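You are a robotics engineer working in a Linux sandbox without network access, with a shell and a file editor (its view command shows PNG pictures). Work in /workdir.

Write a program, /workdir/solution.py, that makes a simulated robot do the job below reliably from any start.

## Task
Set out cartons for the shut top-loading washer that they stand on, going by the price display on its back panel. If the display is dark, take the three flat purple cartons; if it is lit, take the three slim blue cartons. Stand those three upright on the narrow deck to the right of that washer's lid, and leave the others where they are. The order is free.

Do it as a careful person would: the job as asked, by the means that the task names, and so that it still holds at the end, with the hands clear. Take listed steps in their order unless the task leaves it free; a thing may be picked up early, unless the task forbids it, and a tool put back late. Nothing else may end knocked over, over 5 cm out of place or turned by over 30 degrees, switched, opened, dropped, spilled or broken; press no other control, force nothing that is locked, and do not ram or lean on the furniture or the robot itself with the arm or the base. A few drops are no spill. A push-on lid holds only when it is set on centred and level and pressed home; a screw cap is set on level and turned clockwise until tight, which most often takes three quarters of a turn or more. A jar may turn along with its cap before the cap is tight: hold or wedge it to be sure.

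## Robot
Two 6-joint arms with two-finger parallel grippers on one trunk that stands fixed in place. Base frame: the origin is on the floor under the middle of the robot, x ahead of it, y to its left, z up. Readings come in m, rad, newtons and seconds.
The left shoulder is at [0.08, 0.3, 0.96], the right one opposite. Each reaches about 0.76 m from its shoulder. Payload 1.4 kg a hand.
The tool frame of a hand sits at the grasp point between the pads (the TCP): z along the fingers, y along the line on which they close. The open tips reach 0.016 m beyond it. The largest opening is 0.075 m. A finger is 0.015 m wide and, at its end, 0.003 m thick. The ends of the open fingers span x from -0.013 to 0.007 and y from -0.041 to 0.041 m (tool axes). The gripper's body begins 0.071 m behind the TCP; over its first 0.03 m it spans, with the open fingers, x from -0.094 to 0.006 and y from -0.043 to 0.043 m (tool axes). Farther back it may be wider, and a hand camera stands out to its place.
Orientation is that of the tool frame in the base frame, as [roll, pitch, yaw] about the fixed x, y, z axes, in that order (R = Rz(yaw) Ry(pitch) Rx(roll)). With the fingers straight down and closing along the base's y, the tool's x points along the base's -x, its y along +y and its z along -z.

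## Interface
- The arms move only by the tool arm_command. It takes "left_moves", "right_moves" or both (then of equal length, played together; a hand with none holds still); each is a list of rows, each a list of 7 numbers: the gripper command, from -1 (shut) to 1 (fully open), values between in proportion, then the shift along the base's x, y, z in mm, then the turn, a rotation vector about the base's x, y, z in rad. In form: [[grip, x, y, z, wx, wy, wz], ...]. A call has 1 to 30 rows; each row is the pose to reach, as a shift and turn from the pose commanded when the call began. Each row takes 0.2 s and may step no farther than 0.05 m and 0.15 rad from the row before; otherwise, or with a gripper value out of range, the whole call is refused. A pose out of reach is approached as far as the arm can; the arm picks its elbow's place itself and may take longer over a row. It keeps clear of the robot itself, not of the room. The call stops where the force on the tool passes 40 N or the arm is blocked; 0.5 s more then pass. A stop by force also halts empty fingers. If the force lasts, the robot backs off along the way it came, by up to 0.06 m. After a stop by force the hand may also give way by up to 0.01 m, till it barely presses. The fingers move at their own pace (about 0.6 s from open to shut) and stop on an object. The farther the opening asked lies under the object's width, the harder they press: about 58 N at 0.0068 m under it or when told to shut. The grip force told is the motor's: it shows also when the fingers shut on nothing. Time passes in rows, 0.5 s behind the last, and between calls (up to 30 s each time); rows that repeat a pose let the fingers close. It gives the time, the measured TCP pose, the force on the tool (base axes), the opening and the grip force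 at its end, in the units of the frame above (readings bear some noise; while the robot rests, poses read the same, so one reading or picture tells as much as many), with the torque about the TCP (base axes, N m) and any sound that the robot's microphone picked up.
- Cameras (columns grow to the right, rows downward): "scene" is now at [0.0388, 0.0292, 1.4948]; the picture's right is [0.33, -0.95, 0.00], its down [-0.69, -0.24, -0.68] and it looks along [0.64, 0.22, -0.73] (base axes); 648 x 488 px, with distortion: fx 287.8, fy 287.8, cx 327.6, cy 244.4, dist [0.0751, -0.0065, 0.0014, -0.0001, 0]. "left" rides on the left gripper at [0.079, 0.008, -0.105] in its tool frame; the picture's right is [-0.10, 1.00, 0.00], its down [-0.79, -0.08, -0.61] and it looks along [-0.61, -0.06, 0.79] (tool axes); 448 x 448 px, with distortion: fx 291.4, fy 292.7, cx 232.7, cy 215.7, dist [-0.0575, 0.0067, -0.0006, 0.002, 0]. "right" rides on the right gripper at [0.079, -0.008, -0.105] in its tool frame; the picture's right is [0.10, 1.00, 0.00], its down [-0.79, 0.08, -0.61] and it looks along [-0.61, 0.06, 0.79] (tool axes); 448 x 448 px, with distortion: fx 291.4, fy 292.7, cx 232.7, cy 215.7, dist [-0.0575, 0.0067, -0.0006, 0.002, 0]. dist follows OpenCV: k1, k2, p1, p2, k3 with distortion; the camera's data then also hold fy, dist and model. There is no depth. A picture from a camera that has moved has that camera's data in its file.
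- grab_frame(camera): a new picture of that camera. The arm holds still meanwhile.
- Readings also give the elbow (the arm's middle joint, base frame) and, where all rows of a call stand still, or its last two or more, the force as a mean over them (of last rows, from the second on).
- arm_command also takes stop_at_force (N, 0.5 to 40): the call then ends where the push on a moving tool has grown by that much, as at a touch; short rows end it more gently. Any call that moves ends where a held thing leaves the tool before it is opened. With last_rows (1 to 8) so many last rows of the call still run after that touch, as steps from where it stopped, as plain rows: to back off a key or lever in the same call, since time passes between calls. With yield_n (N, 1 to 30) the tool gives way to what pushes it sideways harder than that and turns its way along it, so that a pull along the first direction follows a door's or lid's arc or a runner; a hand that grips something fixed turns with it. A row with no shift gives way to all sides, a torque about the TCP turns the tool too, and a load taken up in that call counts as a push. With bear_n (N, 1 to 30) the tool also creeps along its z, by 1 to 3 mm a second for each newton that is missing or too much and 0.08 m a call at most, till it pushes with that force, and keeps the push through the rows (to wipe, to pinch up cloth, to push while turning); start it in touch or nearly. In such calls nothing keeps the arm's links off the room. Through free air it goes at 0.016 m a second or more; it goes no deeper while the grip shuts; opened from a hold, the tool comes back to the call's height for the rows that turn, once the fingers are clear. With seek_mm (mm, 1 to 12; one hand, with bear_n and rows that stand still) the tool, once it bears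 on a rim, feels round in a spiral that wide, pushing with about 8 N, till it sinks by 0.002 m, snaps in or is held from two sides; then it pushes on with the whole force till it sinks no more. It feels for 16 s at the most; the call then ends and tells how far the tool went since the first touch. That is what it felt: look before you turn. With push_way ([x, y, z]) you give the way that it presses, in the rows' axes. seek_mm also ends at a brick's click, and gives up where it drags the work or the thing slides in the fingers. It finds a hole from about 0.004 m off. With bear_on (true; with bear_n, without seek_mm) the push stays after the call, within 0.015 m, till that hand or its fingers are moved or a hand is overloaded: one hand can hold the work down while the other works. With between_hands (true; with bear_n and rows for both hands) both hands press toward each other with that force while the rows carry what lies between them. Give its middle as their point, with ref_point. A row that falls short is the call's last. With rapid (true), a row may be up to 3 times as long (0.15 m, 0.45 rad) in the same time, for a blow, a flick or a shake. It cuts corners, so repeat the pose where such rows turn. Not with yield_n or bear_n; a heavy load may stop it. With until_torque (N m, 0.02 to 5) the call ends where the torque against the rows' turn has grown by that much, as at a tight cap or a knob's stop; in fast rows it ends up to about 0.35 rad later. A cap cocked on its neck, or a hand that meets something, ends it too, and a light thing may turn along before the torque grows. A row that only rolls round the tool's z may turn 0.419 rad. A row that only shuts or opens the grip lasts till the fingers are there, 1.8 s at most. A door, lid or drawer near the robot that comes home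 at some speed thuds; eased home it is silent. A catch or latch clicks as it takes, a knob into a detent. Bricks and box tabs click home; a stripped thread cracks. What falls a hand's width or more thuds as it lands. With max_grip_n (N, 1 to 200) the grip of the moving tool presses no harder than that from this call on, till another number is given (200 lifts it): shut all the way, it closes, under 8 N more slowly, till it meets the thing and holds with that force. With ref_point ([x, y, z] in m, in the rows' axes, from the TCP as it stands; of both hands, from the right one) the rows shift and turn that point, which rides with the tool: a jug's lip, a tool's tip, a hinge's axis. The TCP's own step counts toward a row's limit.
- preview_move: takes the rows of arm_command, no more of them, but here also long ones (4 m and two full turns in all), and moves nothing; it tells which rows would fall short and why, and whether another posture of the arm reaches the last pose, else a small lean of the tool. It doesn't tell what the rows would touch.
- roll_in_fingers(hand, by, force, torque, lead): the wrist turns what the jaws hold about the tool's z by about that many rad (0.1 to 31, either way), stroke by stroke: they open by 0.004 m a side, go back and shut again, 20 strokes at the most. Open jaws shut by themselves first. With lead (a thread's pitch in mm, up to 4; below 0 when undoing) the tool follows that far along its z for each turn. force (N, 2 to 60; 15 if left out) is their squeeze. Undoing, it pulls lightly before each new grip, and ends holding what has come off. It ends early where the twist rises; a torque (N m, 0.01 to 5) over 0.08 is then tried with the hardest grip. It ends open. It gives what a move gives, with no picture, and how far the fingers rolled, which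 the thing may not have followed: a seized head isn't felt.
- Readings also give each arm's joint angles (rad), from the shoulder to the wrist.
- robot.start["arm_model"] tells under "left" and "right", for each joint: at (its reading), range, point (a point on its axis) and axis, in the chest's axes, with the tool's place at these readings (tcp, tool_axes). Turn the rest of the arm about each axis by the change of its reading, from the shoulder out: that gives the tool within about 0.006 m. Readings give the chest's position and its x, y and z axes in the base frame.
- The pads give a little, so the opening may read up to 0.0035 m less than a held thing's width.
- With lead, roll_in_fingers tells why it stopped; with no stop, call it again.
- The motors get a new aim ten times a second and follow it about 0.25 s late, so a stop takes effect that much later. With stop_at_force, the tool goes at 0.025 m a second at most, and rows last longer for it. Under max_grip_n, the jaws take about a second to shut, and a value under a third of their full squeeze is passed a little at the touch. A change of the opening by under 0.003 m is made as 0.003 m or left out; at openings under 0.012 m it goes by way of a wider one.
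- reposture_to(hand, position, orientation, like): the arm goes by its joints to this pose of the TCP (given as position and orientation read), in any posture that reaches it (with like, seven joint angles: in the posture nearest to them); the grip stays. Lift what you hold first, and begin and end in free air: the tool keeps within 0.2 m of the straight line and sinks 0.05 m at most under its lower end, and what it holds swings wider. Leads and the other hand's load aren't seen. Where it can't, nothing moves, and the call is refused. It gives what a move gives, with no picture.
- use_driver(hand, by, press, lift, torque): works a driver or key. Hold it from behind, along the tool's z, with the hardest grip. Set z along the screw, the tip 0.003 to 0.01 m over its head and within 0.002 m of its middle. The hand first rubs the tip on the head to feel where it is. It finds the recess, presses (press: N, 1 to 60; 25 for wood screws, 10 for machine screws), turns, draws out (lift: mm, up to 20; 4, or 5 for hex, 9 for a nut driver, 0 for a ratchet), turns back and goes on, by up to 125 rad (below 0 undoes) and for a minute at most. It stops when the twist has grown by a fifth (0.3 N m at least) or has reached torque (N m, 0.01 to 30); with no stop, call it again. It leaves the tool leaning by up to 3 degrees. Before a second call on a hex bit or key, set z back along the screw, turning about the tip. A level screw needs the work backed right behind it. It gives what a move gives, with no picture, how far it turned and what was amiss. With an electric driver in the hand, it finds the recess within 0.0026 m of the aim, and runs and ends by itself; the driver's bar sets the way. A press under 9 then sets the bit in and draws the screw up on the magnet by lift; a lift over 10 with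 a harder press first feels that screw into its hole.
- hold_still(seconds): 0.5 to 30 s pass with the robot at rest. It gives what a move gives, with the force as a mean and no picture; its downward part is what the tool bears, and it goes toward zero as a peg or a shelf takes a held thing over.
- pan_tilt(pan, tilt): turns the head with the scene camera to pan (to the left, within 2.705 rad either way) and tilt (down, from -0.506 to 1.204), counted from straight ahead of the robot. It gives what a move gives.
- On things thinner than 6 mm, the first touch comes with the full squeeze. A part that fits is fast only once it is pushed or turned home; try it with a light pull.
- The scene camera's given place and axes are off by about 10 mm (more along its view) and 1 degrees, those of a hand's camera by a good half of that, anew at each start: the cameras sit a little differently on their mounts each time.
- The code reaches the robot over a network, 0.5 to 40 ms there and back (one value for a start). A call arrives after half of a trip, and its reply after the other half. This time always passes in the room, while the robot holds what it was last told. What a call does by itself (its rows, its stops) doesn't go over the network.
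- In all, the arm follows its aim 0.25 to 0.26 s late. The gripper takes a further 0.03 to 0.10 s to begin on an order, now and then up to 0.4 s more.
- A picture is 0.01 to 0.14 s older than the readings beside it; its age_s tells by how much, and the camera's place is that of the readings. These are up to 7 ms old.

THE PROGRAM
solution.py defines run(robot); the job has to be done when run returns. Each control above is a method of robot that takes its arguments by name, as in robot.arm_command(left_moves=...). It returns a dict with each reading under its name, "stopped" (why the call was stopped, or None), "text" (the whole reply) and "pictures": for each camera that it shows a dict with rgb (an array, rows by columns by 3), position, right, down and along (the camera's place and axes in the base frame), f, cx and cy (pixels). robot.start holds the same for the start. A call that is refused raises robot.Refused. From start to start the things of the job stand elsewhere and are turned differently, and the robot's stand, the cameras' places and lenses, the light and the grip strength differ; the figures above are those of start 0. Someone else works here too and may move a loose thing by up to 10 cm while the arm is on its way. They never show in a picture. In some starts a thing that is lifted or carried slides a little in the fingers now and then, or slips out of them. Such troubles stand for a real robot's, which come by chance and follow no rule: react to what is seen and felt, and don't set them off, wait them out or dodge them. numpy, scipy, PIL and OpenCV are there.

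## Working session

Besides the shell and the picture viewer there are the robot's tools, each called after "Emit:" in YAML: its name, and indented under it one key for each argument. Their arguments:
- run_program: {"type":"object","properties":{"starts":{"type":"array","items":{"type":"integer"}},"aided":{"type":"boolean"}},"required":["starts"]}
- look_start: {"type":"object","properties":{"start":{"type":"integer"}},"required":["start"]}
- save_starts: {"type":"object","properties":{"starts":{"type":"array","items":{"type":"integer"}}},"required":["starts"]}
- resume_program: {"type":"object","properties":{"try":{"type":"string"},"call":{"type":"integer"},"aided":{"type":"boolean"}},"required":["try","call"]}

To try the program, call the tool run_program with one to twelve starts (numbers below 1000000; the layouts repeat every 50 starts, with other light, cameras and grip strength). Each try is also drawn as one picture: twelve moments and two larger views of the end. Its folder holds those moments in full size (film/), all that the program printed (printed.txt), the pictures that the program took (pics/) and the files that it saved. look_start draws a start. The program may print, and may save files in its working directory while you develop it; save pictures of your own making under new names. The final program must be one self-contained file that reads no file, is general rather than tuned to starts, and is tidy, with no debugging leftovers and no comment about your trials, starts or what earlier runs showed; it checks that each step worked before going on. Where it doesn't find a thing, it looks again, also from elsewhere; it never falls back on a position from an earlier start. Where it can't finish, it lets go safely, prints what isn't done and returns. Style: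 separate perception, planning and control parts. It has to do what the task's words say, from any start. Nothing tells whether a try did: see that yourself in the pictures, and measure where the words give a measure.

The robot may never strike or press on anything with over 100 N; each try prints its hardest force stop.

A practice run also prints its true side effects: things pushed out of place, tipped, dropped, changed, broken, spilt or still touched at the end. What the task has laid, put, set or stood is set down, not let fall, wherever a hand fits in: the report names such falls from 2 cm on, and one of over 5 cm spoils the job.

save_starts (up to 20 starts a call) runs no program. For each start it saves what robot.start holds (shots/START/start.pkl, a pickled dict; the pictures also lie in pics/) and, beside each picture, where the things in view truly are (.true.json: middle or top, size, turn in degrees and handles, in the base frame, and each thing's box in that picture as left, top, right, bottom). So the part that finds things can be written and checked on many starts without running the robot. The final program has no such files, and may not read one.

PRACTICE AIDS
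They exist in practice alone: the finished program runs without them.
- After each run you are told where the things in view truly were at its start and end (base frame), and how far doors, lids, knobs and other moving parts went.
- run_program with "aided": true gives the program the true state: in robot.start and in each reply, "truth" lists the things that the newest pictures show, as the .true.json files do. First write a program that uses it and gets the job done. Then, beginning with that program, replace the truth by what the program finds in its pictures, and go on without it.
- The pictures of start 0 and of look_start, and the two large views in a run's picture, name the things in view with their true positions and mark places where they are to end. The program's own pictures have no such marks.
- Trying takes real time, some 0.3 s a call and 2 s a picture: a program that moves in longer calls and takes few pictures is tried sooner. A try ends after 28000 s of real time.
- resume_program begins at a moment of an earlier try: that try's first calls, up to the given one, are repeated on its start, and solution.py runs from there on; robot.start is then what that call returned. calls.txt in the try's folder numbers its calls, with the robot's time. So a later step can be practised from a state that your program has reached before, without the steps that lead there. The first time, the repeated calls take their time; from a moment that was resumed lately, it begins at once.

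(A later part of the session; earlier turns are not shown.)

```bash
cd /workdir && ls && cat build.sh && wc -l src/* && cat src/a_geometry.py src/b_models.py
```

```text
build.sh
col.py
common.py
explore_base.py
fing.py
fing2.py
geo.py
geo2.py
geo3.py
handerr.py
hull.py
kin.py
lib.py
mos.py
pics
reach.py
runs
shots
solution.py
src
start0
summ.py
t_scene.py
w
#!/bin/bash
cd /workdir; cat src/[a-y]_*.py > lib.py
if [ "$1" == final ]; then cp lib.py solution.py; elif [ "$1" == dev ]; then cat lib.py src/z_dev.py > solution.py; fi
  119 src/a_geometry.py
  258 src/b_models.py
  331 src/c_perception.py
  708 total
"""Stand the cartons that a washer's price display calls for on the deck beside its lid.

The program surveys the washer with the head camera, plans one carton's move at a time, guides
the hand by its own camera, and surveys again, until all three cartons are seen on the deck.
Its parts are geometry, the models of room and robot, perception, planning, control and the job.
Lengths are in m, angles in rad, and poses are 4 x 4 matrices in the base frame.
"""
import itertools
from dataclasses import dataclass, replace

import cv2
import numpy as np
from scipy.ndimage import gaussian_filter1d, map_coordinates, maximum_filter1d
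from scipy.spatial.transform import Rotation

# ======================================================================================
# Geometry
# ======================================================================================

UP = np.array([0.0, 0.0, 1.0])


def frame(position=(0, 0, 0), turn=(0, 0, 0)):
    """Poses from positions and rotation vectors."""
    position, turn = np.broadcast_arrays(np.asarray(position, float), np.asarray(turn, float))
    pose = np.zeros(position.shape[:-1] + (4, 4))
    matrices = Rotation.from_rotvec(np.array(turn).reshape(-1, 3)).as_matrix()
    pose[..., :3, :3] = matrices.reshape(position.shape + (3,))
    pose[..., :3, 3] = position
    pose[..., 3, 3] = 1
    return pose


def level_frame(place):
    """Upright poses from (x, y, z, heading)."""
    place = np.asarray(place, float)
    return frame(place[..., :3], place[..., 3:] * UP)


def place_of(pose):
    """(x, y, z, heading) of a roughly upright pose."""
    return np.array([*pose[:3, 3], np.arctan2(pose[1, 0], pose[0, 0])])


def transform(pose, points):
    return points @ np.swapaxes(pose[..., :3, :3], -1, -2) + pose[..., None, :3, 3]


def relative(origin, pose):
    """The pose as seen from the frame `origin`."""
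    return np.linalg.inv(origin) @ pose


def nudged(pose, change):
    """The pose shifted by change[:3] and turned about its own origin by change[3:]."""
    result = frame(turn=change[3:]) @ pose
    result[..., :3, 3] = pose[..., :3, 3] + change[:3]
    return result


def difference(pose, other):
    """The change that nudges `other` into `pose`."""
    turn = Rotation.from_matrix(pose[:3, :3] @ other[:3, :3].T).as_rotvec()
    return np.concatenate([pose[:3, 3] - other[:3, 3], turn])


def unit(vectors):
    return vectors / np.maximum(np.linalg.norm(vectors, axis=-1, keepdims=True), 1e-12)


def wrapped(angle):
    return (angle + np.pi) % (2 * np.pi) - np.pi


def grid(*axes):
    """All combinations of the given values, one to a row."""
    return np.stack(np.meshgrid(*axes, indexing="ij"), -1).reshape(-1, len(axes)).astype(float)


def box_distance(local, half):
    """Signed distance of points, given in a box's own axes, from that box."""
    x, y, z = (np.abs(local[..., axis]) - half[axis] for axis in range(3))
    outside = np.sqrt(np.maximum(x, 0) ** 2 + np.maximum(y, 0) ** 2 + np.maximum(z, 0) ** 2)
    return outside + np.minimum(np.maximum(np.maximum(x, y), z), 0)


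def box_entry(half, pose, rays):
    """Where rays from the origin enter a box: in ray lengths (inf on a miss), and by which face."""
    eye = -pose[:3, 3] @ pose[:3, :3]
    rays = rays @ pose[:3, :3] + 1e-12
    near = (-np.sign(rays) * half - eye) / rays
    far = (np.sign(rays) * half - eye) / rays
    axis, depth = near.argmax(-1), near.max(-1)
    hit = (depth < far.min(-1)) & (depth > 0)
    return np.where(hit, depth, np.inf), 2 * axis + (eye[axis] < 0)


@dataclass(frozen=True, eq=False)
class Box:
    half: np.ndarray
    pose: np.ndarray

    def distance(self, points):
        return box_distance((points - self.pose[:3, 3]) @ self.pose[:3, :3], self.half)


def clearance(spheres, boxes):
    """Smallest gap between each set of spheres (x, y, z, radius) and the boxes."""
    gap = np.ones(spheres.shape[:-2])
    for box in boxes:
        gap = np.minimum(gap, (box.distance(spheres[..., :3]) - spheres[..., 3]).min(-1))
    return gap


def placed_spheres(pose, spheres):
    centres = transform(pose, spheres[:, :3])
    return np.concatenate([centres, np.broadcast_to(spheres[:, 3:], centres[..., :1].shape)], -1)


# ======================================================================================
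# Models: cartons, washer and robot
# ======================================================================================

BLUE, PURPLE, GREEN, LIGHT = range(4)  # the channels that a picture is split into


def edge(start, end, strong_side, channel, spacing):
    """Samples of a straight edge: point, direction, side where the channel is high, channel."""
    start, end = np.array(start, float), np.array(end, float)
    count = max(3, int(np.linalg.norm(end - start) / spacing))
    points = start + np.linspace(0.08, 0.92, count)[:, None] * (end - start)
    return np.hstack([points, np.tile([*unit(end - start), *strong_side, channel], (count, 1))])


@dataclass(frozen=True, eq=False)
class Kind:
    """A kind of carton. Its x is its length, the fingers close along its y, and its z is up."""
    name: str
    half: np.ndarray
    channel: int
    shades: tuple       # strength of its colour on the faces +x, -x, +y, -y, +z, -z
    grip_depth: float   # of the grasp point under its top
    openings: tuple     # of the fingers on the way in

    def edges(self, eye):
        """The edges across which the colour changes, as seen from `eye` in the carton's axes."""
        axes, found = np.eye(3), []
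        for (a, b), sign_a, sign_b in itertools.product(((0, 1), (0, 2), (1, 2)), (1, -1), (1, -1)):
            shade_a = self.shades[2 * a + (sign_a < 0)] * (sign_a * eye[a] > self.half[a])
            shade_b = self.shades[2 * b + (sign_b < 0)] * (sign_b * eye[b] > self.half[b])
            if abs(shade_a - shade_b) > 0.25:
                middle = (sign_a * axes[a] + sign_b * axes[b]) * self.half
                along = axes[3 - a - b] * self.half
                strong = -sign_b * axes[b] if shade_a > shade_b else -sign_a * axes[a]
                spacing = np.clip(0.012 * np.linalg.norm(eye), 0.0025, 0.006)
                found.append(edge(middle - along, middle + along, strong, self.channel, spacing))
        return np.vstack(found) if found else np.zeros((0, 10))

    def spheres(self):
        """Spheres that stand in for the carton when clearances are measured."""
        radius = self.half.min()
        inner = self.half - radius
        body = np.unique(grid(np.linspace(-1, 1, 4), (-1, 1), (-1, 1)) * inner, axis=0)
        corners = grid((-1, 1), (-1, 1), (-1, 1)) * (self.half - 0.004)
        return np.vstack([np.insert(body, 3, radius, 1), np.insert(corners, 3, 0.005, 1)])


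SLIM_BLUE = Kind("slim blue", np.array([0.045, 0.0175, 0.065]), BLUE,
                 (0.85, 0.85, 0.0, 0.4, 0.95, 0.9), 0.025, (0.075, 0.06))
FLAT_PURPLE = Kind("flat purple", np.array([0.045, 0.035, 0.013]), PURPLE,
                   (0.85, 0.85, 0.85, 0.85, 0.65, 0.65), 0.009, (0.075,))
CARTONS_OF_A_KIND = 3


@dataclass(frozen=True, eq=False)
class Carton(Box):
    kind: Kind


@dataclass(frozen=True, eq=False)
class Washer:
    """A washer in its row. Its frame lies on the floor under the middle of its lid."""
    pose: np.ndarray

    PITCH = 0.6585                  # from one washer to the next
    TOP, LID_TOP = 0.908, 0.919
    FRONT, BACK = -0.27, 0.285
    SEAMS = (0.300, -0.359)
    LID_HALF = np.array([0.181, 0.200])
    DECK_MIDDLE, DECK_HALF = np.array([-0.003, -0.277]), np.array([0.20, 0.06])
    PANEL_FOOT, PANEL_SLOPE = np.array([0.296, 0.0, 0.9312]), np.array([0.296, 0.0, 0.955])
    PANEL_SIDES, PANEL_HEIGHT = (0.2726, -0.3331), 0.142
    DISPLAY_SIDES, DISPLAY_HEIGHTS = (-0.195, -0.277), (0.095, 0.128)

    @classmethod
    def on_panel(cls, y, height):
        """Points of the sloping back panel, in the washer's frame."""
        return (cls.PANEL_FOOT + np.multiply.outer(height, cls.PANEL_SLOPE)
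                + np.multiply.outer(y, (0, 1, 0)))

    @classmethod
    def edges(cls, eye):
        """Borders of the green panels, the seams between washers and, from above, the lids' rims."""
        found, slope, height = [], cls.PANEL_SLOPE, cls.PANEL_HEIGHT
        for shift in (cls.PITCH, 0, -cls.PITCH):
            left, right = np.add(cls.PANEL_SIDES, shift)
            borders = [((right, 0), (right, height), (0, 1, 0))]
            if shift > 0:
                left = right + 0.2  # the rest is behind that washer's lid when it stands open
            else:
                borders.append(((left, 0), (left, height), (0, -1, 0)))
            borders += [((left, 0), (right, 0), slope), ((left, height), (right, height), -slope)]
            found += [edge(cls.on_panel(*a), cls.on_panel(*b), side, GREEN, 0.012)
                      for a, b, side in borders]
        for y, side in itertools.product(cls.SEAMS, (1, -1)):
            y += 0.0064 * side
            found.append(edge((cls.FRONT, y, 0.905), (cls.BACK, y, 0.905), (0, side, 0), LIGHT, 0.025))
        if eye[2] > cls.LID_TOP + 0.35:
            (x, y), z = cls.LID_HALF, cls.LID_TOP
            for shift in (0, -cls.PITCH):
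                rims = (((-x, y), (x, y), (0, -1, 0)), ((-x, -y), (x, -y), (0, 1, 0)),
                        ((-x, y), (-x, -y), (1, 0, 0)))
                found += [edge((a[0], a[1] + shift, z), (b[0], b[1] + shift, z), side, LIGHT, 0.02)
                          for a, b, side in rims]
        return np.vstack(found)

    def _box(self, low, high):
        low, high = np.array(low), np.array(high)
        return Box((high - low) / 2, self.pose @ frame((low + high) / 2))

    def surfaces(self):
        """What cartons stand on: the tops of the washers and this one's lid."""
        return [self._box((self.FRONT, -1.5, 0), (0.5, 1.5, self.TOP)),
                self._box((*-self.LID_HALF, 0), (*self.LID_HALF, self.LID_TOP))]

    def fittings(self):
        """What stands up from the washers: handles, back panels and the neighbours' lids."""
        return [self._box((-0.168, -0.068, 0), (-0.150, 0.068, 0.943)),
                self._box((-0.181, -0.2 - self.PITCH, 0), (0.181, 0.2 - self.PITCH, 0.943)),
                self._box((0.16, -0.2 + self.PITCH, 0), (0.3, 0.2 + self.PITCH, 1.3)),
                self._box((self.BACK, -1.5, 0), (0.5, 1.5, 2.0))]

    def local(self, points):
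        return (points - self.pose[:3, 3]) @ self.pose[:3, :3]

    def support_height(self, points):
        on_lid = (np.abs(self.local(points)[..., :2]) <= self.LID_HALF).all(-1)
        return np.where(on_lid, self.LID_TOP, self.TOP)

    def standing_places(self, kind, spots):
        """(x, y, z, heading) in the base frame of cartons that stand at the washer's own spots."""
        points = transform(self.pose, np.insert(spots[:, :2], 2, 0, 1))
        points[:, 2] = self.support_height(points) + kind.half[2]
        return np.column_stack([points, spots[:, 2] + place_of(self.pose)[3]])

    def margin(self, kind, poses, middle, half):
        """How far cartons' footprints keep inside a rectangle of the washer's top."""
        corners = self.local(transform(poses, grid((-1, 1), (-1, 1), (-1,)) * kind.half))
        return (half - np.abs(corners[..., :2] - middle)).min((-1, -2))

    def deck_margin(self, kind, poses):
        return self.margin(kind, poses, self.DECK_MIDDLE, self.DECK_HALF)

    def lid_margin(self, kind, poses):
        return self.margin(kind, poses, 0, self.LID_HALF)


@dataclass(frozen=True, eq=False)
class Fingers:
    """The outline of a hand's two fingers, in tool axes."""
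    opening: float

    def edges(self, _eye):
        found = []
        for side in (1, -1):
            outline = (((-0.0156, 0, 0.005), (-0.0571, 0.002, -0.045), (0, -side, 0)),
                       ((0.006, 0.0069, -0.012), (0.005, 0.0231, -0.048), (0, side, 0)),
                       ((0.007, 0.0008, 0.016), (0.006, 0.0058, -0.006), (0, side, 0)),
                       ((0.0052, 0, 0.016), (0.0052, 0.002, 0.016), (1, 0, 0)))
            for start, end, outward in outline:
                start, end = ((np.add(p, (0, self.opening / 2, 0))) * (1, side, 1) for p in (start, end))
                found.append(edge(start, end, outward, LIGHT, 0.004))
        return np.vstack(found)


@dataclass(frozen=True)
class Arm:
    """Kinematics and bulk of one arm; `side` is 1 for the left one and -1 for the right."""
    name: str
    side: int

    UPPER_ARM, FOREARM, FOREARM_BEND = 0.264, 0.2522, 0.2402
    SHOULDER_OFFSET, WRIST, HAND, FINGER_OFFSET = 0.02, 0.074, 0.1666, 0.044
    LOWEST = np.array([-2.583, -1.536, 0.035, -1.536, 0.035, -2.059])
    HIGHEST = np.array([3.019, 2.059, 3.054, 1.536, 3.107, 2.059])
    FULL_OPENING = 0.075

    @property
    def base(self):
        return np.array([0.06, 0.3 * self.side, 0.96])

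    def solve(self, tool):
        """Joint angles for tool poses, and how much reach is left (negative: out of reach)."""
        x, z = tool[..., :3, 0], tool[..., :3, 2]
        wrist = tool[..., :3, 3] - self.HAND * z - self.FINGER_OFFSET * x - self.base
        swing = np.arctan2(wrist[..., 1], wrist[..., 0])
        out = np.stack([np.cos(swing), np.sin(swing), 0 * swing], -1)
        pitch = np.pi / 2 + np.arctan2(-z[..., 2], (z * out).sum(-1))
        ahead = np.hypot(wrist[..., 0], wrist[..., 1]) - self.SHOULDER_OFFSET - self.WRIST * np.sin(pitch)
        above = wrist[..., 2] - self.WRIST * np.cos(pitch)
        span, a, b = np.hypot(ahead, above), self.UPPER_ARM, self.FOREARM
        bend = np.arccos(np.clip((span ** 2 - a ** 2 - b ** 2) / (2 * a * b), -1, 1))
        shoulder = np.arctan2(ahead, above) - np.arctan2(b * np.sin(bend), a + b * np.cos(bend))
        elbow = bend + self.FOREARM_BEND
        yaw = np.arcsin(np.clip((z * np.cross(UP, out)).sum(-1), -1, 1))
        under = out * np.cos(pitch)[..., None] - UP * np.sin(pitch)[..., None]
        roll = np.arctan2((x * np.cross(z, under)).sum(-1), (x * under).sum(-1))
        joints = np.stack([-self.side * swing, shoulder, elbow, pitch - shoulder - elbow,
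                           np.pi / 2 + self.side * yaw, -self.side * roll], -1)
        return joints, a + b - span

    def joint_room(self, joints):
        return np.minimum(joints - self.LOWEST, self.HIGHEST - joints).min(-1)

    def forward(self, joints):
        """Tool poses for joint angles, and spheres that cover the links."""
        swing, shoulder, elbow, wrist, yaw, roll = (joints[..., i, None] for i in range(6))
        swing, yaw, roll = -self.side * swing, self.side * (yaw - np.pi / 2), -self.side * roll
        out = np.concatenate([np.cos(swing), np.sin(swing), 0 * swing], -1)

        def way(pitch):
            return out * np.sin(pitch) + UP * np.cos(pitch)

        pitch = shoulder + elbow + wrist
        at_shoulder = self.base + self.SHOULDER_OFFSET * out
        at_elbow = at_shoulder + self.UPPER_ARM * way(shoulder)
        at_wrist = at_elbow + self.FOREARM * way(shoulder + elbow - self.FOREARM_BEND)
        at_hand = at_wrist + self.WRIST * way(pitch)
        z = way(pitch) * np.cos(yaw) + np.cross(UP, out) * np.sin(yaw)
        under = way(pitch + np.pi / 2)
        x = under * np.cos(roll) + np.cross(z, under) * np.sin(roll)
        tool = frame(at_hand + self.HAND * z + self.FINGER_OFFSET * x)
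        tool[..., :3, :3] = np.stack([x, np.cross(z, x), z], -1)
        centres = np.stack([at_elbow + share * (at_wrist - at_elbow) for share in np.linspace(0, 1, 6)]
                           + [at_hand, at_hand - 0.07 * under], -2)
        radii = np.array([0.055, 0.05, 0.047, 0.045, 0.043, 0.043, 0.036, 0.042])
        return tool, np.concatenate([centres, np.broadcast_to(radii[:, None], centres[..., :1].shape)], -1)

    def hand_spheres(self, opening):
        """Spheres that cover fingers, gripper body and camera, in tool axes."""
        spheres = []
        sections = ((0.014, 0.003, -0.013, 3), (0.002, 0.005, -0.018, 3), (-0.012, 0.009, -0.028, 3),
                    (-0.027, 0.015, -0.042, 3), (-0.043, 0.021, -0.062, 3), (-0.06, 0.027, -0.094, 4))
        for (z, thickness, back, count), side in itertools.product(sections, (1, -1)):
            radius = thickness / 2
            spheres += [(x, side * (opening / 2 + radius), z, radius)
                        for x in np.linspace(0.007 - radius, back + radius, count)]
        spheres += [(x, y, -0.088, 0.02) for x, y in grid((-0.076, -0.044, -0.012), (-0.03, 0, 0.03))]
        spheres.append((-0.044, 0, -0.125, 0.034))
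        spheres += [(x, 0.005 * self.side, -0.122, 0.008) for x in (0.0, 0.018, 0.036, 0.054)]
        spheres.append((0.085, 0.008 * self.side, -0.117, 0.019))
        return np.array(spheres)

    def spheres(self, joints, opening):
        """Spheres that cover the whole arm at these joint angles."""
        tool, links = self.forward(joints)
        return np.concatenate([placed_spheres(tool, self.hand_spheres(opening)), links], -2)


ARMS = (Arm("left", 1), Arm("right", -1))


def pointing(dip):
    """Tool turn with the fingers along x, dipped by this angle, and the camera underneath."""
    return frame(turn=np.multiply.outer(np.pi / 2 + np.asarray(dip), (0, 1, 0)))
```

```bash
cd /workdir && cat src/c_perception.py && cat t_scene.py && cat common.py
```

```text
# ======================================================================================
# Perception
# ======================================================================================

EDGE_STEP = 0.12  # least change of a channel, over two pixels, that counts as an edge


class Picture:
    """A camera's picture, split into white-balanced channels, with the camera's model."""

    def __init__(self, data):
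        self.pose = frame(data["position"])
        self.pose[:3, :3] = Rotation.from_matrix(
            np.column_stack([data["right"], data["down"], data["along"]])).as_matrix()
        self.focal = np.array([data["f"], data.get("fy", data["f"])])
        self.centre = np.array([data["cx"], data["cy"]])
        self.distortion = np.array(data.get("dist", np.zeros(5)), float)
        rgb = cv2.GaussianBlur(np.asarray(data["rgb"], np.float32), (0, 0), 0.7)
        self.size = np.array(rgb.shape[1::-1])
        red, green, blue = np.moveaxis(rgb / self._white(rgb), -1, 0)
        self.value = np.maximum(np.maximum(red, green), blue)
        self.channels = np.stack([
            np.clip(np.minimum(blue - red - 1.5 * np.maximum(red - green, 0), 3 * (blue - green)), 0, 1.2),
            np.clip(2 * np.minimum(blue - green, blue + 2 * red - 3 * green), 0, 1.2),
            np.clip(2 * np.minimum(green - red, 2 * green - red - blue), 0, 0.8),
            np.log(self.value + 0.3)])

    @staticmethod
    def _white(rgb):
        """The colour of the washers' enamel: the commonest among the bright, pale pixels."""
        pixels = rgb[::3, ::3].reshape(-1, 3) + 1
        white = np.full(3, max(np.percentile(pixels.min(1), 75), 30))
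        for tolerance in (0.25, 0.12, 0.08):
            ratio = pixels / white
            pale = (np.ptp(ratio, axis=1) < tolerance * ratio.mean(1)) & (ratio.mean(1) > 0.6)
            if pale.sum() > 100:
                white = np.median(pixels[pale], axis=0)
        return white.astype(np.float32)

    def project(self, points):
        """Pixels of points given in the camera's axes; those well out of view land outside."""
        flat = np.clip(points[..., :2] / np.maximum(points[..., 2:], 1e-3), -1.8, 1.8)
        x, y = flat[..., 0], flat[..., 1]
        k1, k2, p1, p2, k3 = self.distortion
        r2 = x * x + y * y
        radial = 1 + r2 * (k1 + r2 * (k2 + r2 * k3))
        bent = np.stack([x * radial + 2 * p1 * x * y + p2 * (r2 + 2 * x * x),
                         y * radial + 2 * p2 * x * y + p1 * (r2 + 2 * y * y)], -1)
        return np.where(points[..., 2:] > 0.01, bent * self.focal + self.centre, -1e4)

    def rays(self, pixels):
        matrix = np.eye(3)
        matrix[(0, 1), (0, 1)], matrix[:2, 2] = self.focal, self.centre
        flat = cv2.undistortPoints(pixels.reshape(-1, 1, 2).astype(float), matrix, self.distortion)
        return np.insert(flat.reshape(-1, 2), 2, 1, 1)

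    def shows(self, pixels, border=4):
        return ((pixels >= border) & (pixels < self.size - border)).all(-1)

    def sample(self, image, points):
        """Values of one of the picture's images at points in camera axes; 0 out of view."""
        pixels = self.project(points)
        return map_coordinates(image, [pixels[..., 1], pixels[..., 0]], order=1)

    def edge_profiles(self, channels, pixels, normals, offsets):
        """The rise of each sample's channel along its normal, at the offsets from its pixel."""
        rises = np.zeros((len(pixels), len(offsets)))
        for channel in np.unique(channels):
            chosen = channels == channel
            lines = pixels[chosen, None] + offsets[:, None] * normals[chosen, None]
            after, before = (map_coordinates(self.channels[channel], (lines + step).T[::-1], order=1,
                                             cval=np.nan).T
                             for step in (normals[chosen, None], -normals[chosen, None]))
            rises[chosen] = np.nan_to_num(after - before)
        return rises


def behind_spheres(points, spheres):
    """Which points, in camera axes, are hidden by spheres given in the same axes."""
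    ranges = np.linalg.norm(points, axis=-1, keepdims=True)
    along = (points / ranges) @ spheres[:, :3].T
    misses = (spheres[:, :3] ** 2).sum(1) - along ** 2
    return ((along > 0.03) & (along < ranges) & (misses < spheres[:, 3] ** 2)).any(-1)


def visible_edges(picture, bodies, poses, screen):
    """Edge samples of the bodies that neither a carton nor the spheres of `screen` hide."""
    parts = [body.edges(-pose[:3, 3] @ pose[:3, :3]) for body, pose in zip(bodies, poses)]
    owners = np.repeat(np.arange(len(parts)), [len(part) for part in parts])
    samples = np.vstack(parts)
    points = transform(poses[owners], samples[:, None, :3])[:, 0]
    seen = picture.shows(picture.project(points))
    for index, body in enumerate(bodies):
        if isinstance(body, Kind):
            seen &= (owners == index) | (box_entry(body.half + 0.002, poses[index], points)[0] > 1)
    if screen is not None:
        seen &= ~behind_spheres(points, screen)
    return samples[seen], owners[seen]


def best_shift(rises, offsets, slopes):
    """Coarse search for the parameters (in sigmas) that put most samples on an edge at once."""
    random = np.random.default_rng(0)
    count, freedoms = slopes.shape
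    strength = np.clip(rises / (2 * EDGE_STEP) - 0.25, 0, 1)
    guesses = random.normal(size=(4000, freedoms)) * random.uniform(0.2, 1.5, (4000, 1))
    for width in offsets[-1] * np.array([0.16, 0.1, 0.06, 0.03]) + 0.7:
        blurred = gaussian_filter1d(maximum_filter1d(strength, int(2 * width), axis=1), width / 2, axis=1)
        columns = np.clip(np.rint(guesses @ slopes.T - offsets[0]).astype(int), 0, len(offsets) - 1)
        scores = blurred[np.arange(count), columns].sum(1) - 0.004 * count * (guesses ** 2).sum(1)
        best = guesses[np.argsort(-scores)[:50]]
        spread = np.linalg.inv(slopes.T @ slopes * freedoms / (count * width ** 2) + 4 * np.eye(freedoms))
        guesses = np.vstack([best, np.repeat(best, 40, 0) + random.multivariate_normal(
            np.zeros(freedoms), spread, 2000, method="cholesky")])
    return best[0]


@dataclass
class Fit:
    values: np.ndarray    # the parameters found
    visible: np.ndarray   # edge samples in view, for each body
    matched: np.ndarray   # those of them that lie on an edge of the picture

    def confirms(self, body, samples, share):
        return self.matched[body] >= max(samples, share * self.visible[body])


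def fit_edges(picture, bodies, poses_at, sigmas, search=0, screen=None):
    """Finds the parameters for which the bodies' edges lie on the picture's.

    `poses_at(values)` gives the bodies' poses in camera axes, `sigmas` how far the values are
    expected to lie from zero, and `search` how many pixels off the edges may be to begin with.
    """
    sigmas = np.asarray(sigmas, float)
    state = np.zeros(len(sigmas))
    for stage, span in enumerate([search] * bool(search) + [4, 3, 2.5, 2]):
        poses = np.array(poses_at(state * sigmas))
        samples, owners = visible_edges(picture, bodies, poses, screen)
        matched = np.zeros(len(samples), bool)
        if len(samples) < 6:
            break

        def pixels_of(points, at):
            return picture.project(transform(np.asarray(at)[owners], points[:, None])[:, 0])

        points = samples[:, :3]
        pixels = pixels_of(points, poses)
        normals = unit(pixels_of(points + 0.001 * samples[:, 3:6], poses) - pixels)[:, ::-1] * (-1, 1)
        inward = pixels_of(points + 0.001 * samples[:, 6:9], poses) - pixels
        normals *= np.sign((inward * normals).sum(1))[:, None]
        slopes = np.column_stack([
            ((pixels_of(points, poses_at((state + 0.01 * step) * sigmas)) - pixels) * normals).sum(1) / 0.01
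            for step in np.eye(len(state))])
        coarse = search and stage == 0
        offsets = np.arange(-span, span + 0.1, 1 if coarse else 0.5)
        rises = picture.edge_profiles(samples[:, 9].astype(int), pixels, normals, offsets)
        if coarse:
            state = best_shift(rises, offsets, slopes)
            continue
        peaks = rises[:, 1:-1].argmax(1) + 1
        before, top, after = (rises[np.arange(len(peaks)), peaks + step] for step in (-1, 0, 1))
        found = (top > EDGE_STEP) & (top >= before) & (top >= after)
        misses = offsets[peaks] + 0.25 * (before - after) / np.minimum(before - 2 * top + after, -1e-6)
        misses, step = np.where(found, misses, 0), np.zeros(len(state))
        for _ in range(4):
            weights = found / (1 + ((misses - slopes @ step) * 3 / span) ** 2)
            step = np.linalg.solve(slopes.T @ (slopes * weights[:, None]) + np.eye(len(state)),
                                   slopes.T @ (weights * misses) - state)
        state = state + step
        matched = found & (np.abs(misses - slopes @ step) < 1.3)
    return Fit(state * sigmas, np.bincount(owners, minlength=len(bodies)),
               np.bincount(owners[matched], minlength=len(bodies)))


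def guess_washer(picture):
    """Rough (x, y, z, heading) of the washer that has a green panel and cartons on its lid."""
    places = grid(np.arange(0.35, 0.95, 0.015), np.arange(-0.7, 0.7, 0.015), (0,),
                  np.radians(np.arange(-24, 25, 6)))
    in_camera = relative(picture.pose, level_frame(places))
    left, right = Washer.PANEL_SIDES
    across, top = np.linspace(left - 0.02, right + 0.02, 6), Washer.PANEL_HEIGHT
    inside = np.vstack([grid(across, (0.015, top - 0.012)), grid((left - 0.012, right + 0.012), (0.03, 0.1))])
    outside = np.vstack([grid(across, (-0.015, top + 0.012)), grid((left + 0.015, right - 0.015), (0.03, 0.1))])
    green = cv2.GaussianBlur(np.minimum(picture.channels[GREEN], 0.4), (0, 0), 1.5)
    within, around = (picture.sample(green, transform(in_camera, Washer.on_panel(*points.T))).mean(1)
                      for points in (inside, outside))
    best = np.argsort(around - within)[:400]
    over_lid = grid(np.linspace(-0.16, 0.18, 12), np.linspace(-0.2, 0.2, 14), (0.95,))
    cartons = np.maximum(picture.channels[BLUE], picture.channels[PURPLE]) > 0.45
    covered = picture.sample(cartons.astype(np.float32), transform(in_camera[best], over_lid)).mean(1)
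    return places[best[np.argmax((within - around)[best] * np.minimum(covered, 0.04))]]


def locate_washer(picture):
    """The washer and the head camera's true pose, or None if the washer is not clearly seen."""
    def fitted(place, heading_sigma):
        def poses_at(values):
            washer = level_frame(place + np.insert(values[6:], 2, 0))
            return [relative(nudged(picture.pose, values[:6]), washer)]

        sigmas = [0.009, 0.005, 0.009, 0.01, 0.01, 0.01, 0.025, 0.02, heading_sigma]
        fit = fit_edges(picture, [Washer], poses_at, sigmas, search=16)
        return place + np.insert(fit.values[6:], 2, 0), fit

    found, result = fitted(guess_washer(picture), 0.05)
    if abs(found[3]) < 0.045:  # square to the robot, within what the camera's mount leaves open
        found, result = fitted(found * (1, 1, 1, 0), 1e-4)
    if not result.confirms(0, 130, 0.45):
        return None
    return Washer(level_frame(found)), nudged(picture.pose, result.values[:6])


def display_is_lit(picture, washer):
    """Whether bright digits show in the display's dark window; None if it isn't in view."""
    (left, right), (low, high) = Washer.DISPLAY_SIDES, Washer.DISPLAY_HEIGHTS
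    window = grid(np.linspace(left - 0.004, right + 0.004, 40), np.linspace(low + 0.004, high - 0.004, 12))
    surround = grid((left + 0.012, right - 0.012), np.linspace(low, high, 5))
    window, surround = (transform(relative(picture.pose, washer.pose), Washer.on_panel(*points.T))
                        for points in (window, surround))
    if np.percentile(picture.sample(picture.channels[GREEN], surround), 20) < 0.2:
        return None
    panel = np.median(picture.sample(picture.value, surround))
    return bool(np.percentile(picture.sample(picture.value, window), 85) > 0.8 * panel)


def carton_guesses(picture, washer, kind, colour, count=30):
    """The places where a standing carton would explain most of the colour seen."""
    spots = grid(np.arange(Washer.FRONT, Washer.BACK, 0.006), np.arange(-0.5, 0.36, 0.006), (0,))
    places = washer.standing_places(kind, spots)
    tops = transform(np.linalg.inv(picture.pose), places[:, :3] + kind.half * UP)
    places = places[picture.sample(cv2.dilate(colour, np.ones((3, 3))), tops) > 0.6 * kind.shades[4]]
    places = (places[:, None] + grid((0,), (0,), (0,), np.radians(np.arange(0, 360, 10)))).reshape(-1, 4)
    if not len(places):
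        return []
    in_camera = relative(picture.pose, level_frame(places))
    eyes = -np.einsum("ni,nij->nj", in_camera[:, :3, 3], in_camera[:, :3, :3])
    scores = np.zeros(len(places))
    for face, shade in enumerate(kind.shades[:5]):
        axis, sign = face // 2, 1 - 2 * (face % 2)
        spans = [np.linspace(-0.85, 0.85, 2 + int(half / 0.016)) for half in kind.half]
        spans[axis] = (sign,)
        area = (sign * eyes[:, axis] - kind.half[axis]) / kind.half[axis]
        facing = area > 0
        seen = picture.sample(colour, transform(in_camera[facing], grid(*spans) * kind.half))
        gains = np.minimum(seen, shade) ** 2 - 0.6 * (seen - shade) ** 2
        scores[facing] += area[facing] * gains.mean(1)
    guesses = []
    while len(guesses) < count and scores.max() > 0:
        best = places[scores.argmax()]
        guesses.append(best)
        alike = np.linalg.norm(places[:, :2] - best[:2], axis=1) < 0.016
        scores[alike & (np.abs(wrapped(places[:, 3] - best[3])) < 0.4)] = 0
    return guesses


def refine_cartons(picture, cartons, others=()):
    """The standing cartons with place and heading fitted to the picture's edges, and the fit."""
    def moved(values):
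        return [replace(carton, pose=nudged(carton.pose, np.array([x, y, 0, 0, 0, heading])))
                for carton, (x, y, heading) in zip(cartons, values.reshape(-1, 3))]

    fit = fit_edges(picture, [carton.kind for carton in (*cartons, *others)],
                    lambda values: relative(picture.pose, np.array([c.pose for c in (*moved(values), *others)])),
                    [0.01, 0.01, 0.2] * len(cartons))
    return moved(fit.values), fit


def best_explanation(picture, kind, colour, candidates, others):
    """The set of candidates which, drawn with the others, is most like the picture."""
    corners = np.array([transform(relative(picture.pose, c.pose), grid(*[(-1, 1)] * 3) * c.half)
                        for c in candidates])
    outline = np.clip(picture.project(corners).reshape(-1, 2), 0, picture.size - 1).astype(int)
    pixels = grid(*(range(low, high + 1) for low, high in zip(outline.min(0), outline.max(0)))).astype(int)
    rays, seen = picture.rays(pixels), colour[pixels[:, 1], pixels[:, 0]]

    def drawn(carton):
        depth, face = box_entry(carton.half, relative(picture.pose, carton.pose), rays)
        covered = np.flatnonzero(np.isfinite(depth))
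        shade = np.array(kind.shades)[face[covered]] * (carton.kind is kind)
        return covered, depth[covered], (seen[covered] - shade) ** 2

    layers = {carton: drawn(carton) for carton in (*candidates, *others)}

    def misfit(chosen):
        nearest, errors = np.full(len(rays), np.inf), seen ** 2
        for covered, depth, error in (layers[carton] for carton in (*chosen, *others)):
            front = depth < nearest[covered]
            nearest[covered[front]], errors[covered[front]] = depth[front], error[front]
        return errors.sum()

    def fits_among(carton, chosen):
        return clearance(placed_spheres(carton.pose, kind.spheres()), (*chosen, *others)) > -0.006

    top_pixels = 4 * kind.half[0] * kind.half[1] * (picture.focal[0] / corners[..., 2].mean()) ** 2
    least_gain = 0.15 * top_pixels * kind.shades[4] ** 2
    chosen = []
    for _ in range(3 * CARTONS_OF_A_KIND):
        kept = chosen[1:] if len(chosen) == CARTONS_OF_A_KIND else chosen
        options = [kept + [carton] for carton in candidates if fits_among(carton, kept)]
        best = min(options, key=misfit, default=kept)
        if misfit(best) > misfit(kept) - least_gain:
            return kept
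        chosen = best
    return chosen


def find_cartons(picture, washer, kind, others=()):
    """The cartons of one kind that stand on the washer; `others` may hide parts of them."""
    colour = picture.channels[kind.channel]
    over_top = grid(np.arange(-0.2, 0.25, 0.004), np.arange(-0.4, 0.3, 0.004), (Washer.LID_TOP + kind.half[2],))
    strengths = picture.sample(colour, transform(relative(picture.pose, washer.pose), over_top))
    if (strengths > 0.4).sum() < 20:
        return []
    colour = colour / np.percentile(strengths[strengths > 0.4], 90)
    candidates = [refine_cartons(picture, [Carton(kind.half, level_frame(place), kind)], others)[0][0]
                  for place in carton_guesses(picture, washer, kind, colour)]
    chosen = best_explanation(picture, kind, colour, candidates, others) if candidates else []
    if not chosen:
        return []
    cartons, fit = refine_cartons(picture, chosen, others)
    return [carton for index, carton in enumerate(cartons) if fit.confirms(index, 12, 0.5)]


def calibrate_mount(picture, tool, opening):
    """The hand camera's true pose in tool axes, from the fingers' outline; None if unclear."""
    given = relative(tool, picture.pose)
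    fit = fit_edges(picture, [Fingers(opening)], lambda values: [np.linalg.inv(nudged(given, values))],
                    [0.005, 0.004, 0.006, 0.005, 0.005, 0.005], search=40)
    return nudged(given, fit.values) if fit.confirms(0, 35, 0.45) else None


from lib import *
import common,time,sys
np.set_printoptions(suppress=True,linewidth=200,precision=1)
E=[];EP=[]
for s in (map(int,sys.argv[1:]) if sys.argv[1:] else range(60)):
    d,t=common.load(s); t0=time.time(); P=Picture(d['pictures']['scene']); r=locate_washer(P)
    if r is None: print(s,'no washer'); continue
    W,P.pose=r; L=common.lidc(t); sh=W.pose[:3,3]-L; t1=time.time()
    lit=display_is_lit(P,W)
    B=find_cartons(P,W,SLIM_BLUE); t2=time.time(); Q=find_cartons(P,W,FLAT_PURPLE,B); t3=time.time()
    out=[]
    for name,F,acc in(('dye catcher box',B,E),('dryer sheet box',Q,EP)):
        T=[b for b in t if b['name']==name]
        for c in F:
            pl=place_of(c.pose); pl[:3]-=sh
            if not T: continue
            b=min(T,key=lambda b:np.linalg.norm(pl[:2]-b['centre'][:2])); dy=np.degrees(pl[3])-b['yaw']
            e=np.r_[1000*(pl[:2]-b['centre'][:2]),(dy+180)%360-180 if F is B else dy%180-90]
            if F is Q and abs(e[1])>80: continue
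            acc.append(e)
            if abs(e).max()>(4 if F is B else 8): out.append((name[:3],e))
    mt=[calibrate_mount(Picture(d['pictures'][h]),frame(d[h+'_position'],Rotation.from_euler('xyz',d[h+'_orientation']).as_rotvec()),.075) is not None for h in('left','right')]
    if out or len(B)<3 or len(Q)<3 or not lit or not all(mt) or abs(sh).max()>.02 or place_of(W.pose)[3]>.001: print(s,sh[:2]*1000,round(place_of(W.pose)[3],3),lit,len(B),len(Q),out,mt,np.diff([t0,t1,t2,t3]))
print(np.median(E,0),np.median(np.abs(E),0),np.median(np.abs(EP),0))
import pickle, json, numpy as np, cv2
def load(s):
    d=pickle.load(open(f'shots/{s}/start.pkl','rb'))
    t=json.load(open(f'shots/{s}/pics/000_scene.true.json'))['things']
    return d,t
def proj(p,P):
    P=np.atleast_2d(np.asarray(P,float))
    R=np.array([p['right'],p['down'],p['along']])
    c=(P-p['position'])@R.T
    x=c[:,0]/c[:,2];y=c[:,1]/c[:,2]
    k1,k2,p1,p2,k3=p['dist']
    r2=x*x+y*y
    f=1+k1*r2+k2*r2*r2+k3*r2**3
    xd=x*f+2*p1*x*y+p2*(r2+2*x*x); yd=y*f+p1*(r2+2*y*y)+2*p2*x*y
    return np.stack([p['f']*xd+p['cx'],p['fy']*yd+p['cy']],1)
from scipy.spatial.transform import Rotation as Rot
def corners(c,size,yaw):
    S=np.array([[i,j,k] for i in(-1,1) for j in(-1,1) for k in(-1,1)])*np.array(size)/2
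    return Rot.from_euler('z',yaw,degrees=True).apply(S)+c
def lidc(t):
    dk=[x for x in t if 'deck' in x['name']][0]['top']
    return np.array([dk[0]+0.003,dk[1]+0.277,0.])
def perturb(p,x):
    q=dict(p); r=Rot.from_rotvec(x[3:6])
    q['position']=p['position']+x[:3]
    for k in('right','down','along'): q[k]=r.apply(p[k])
    return q
```

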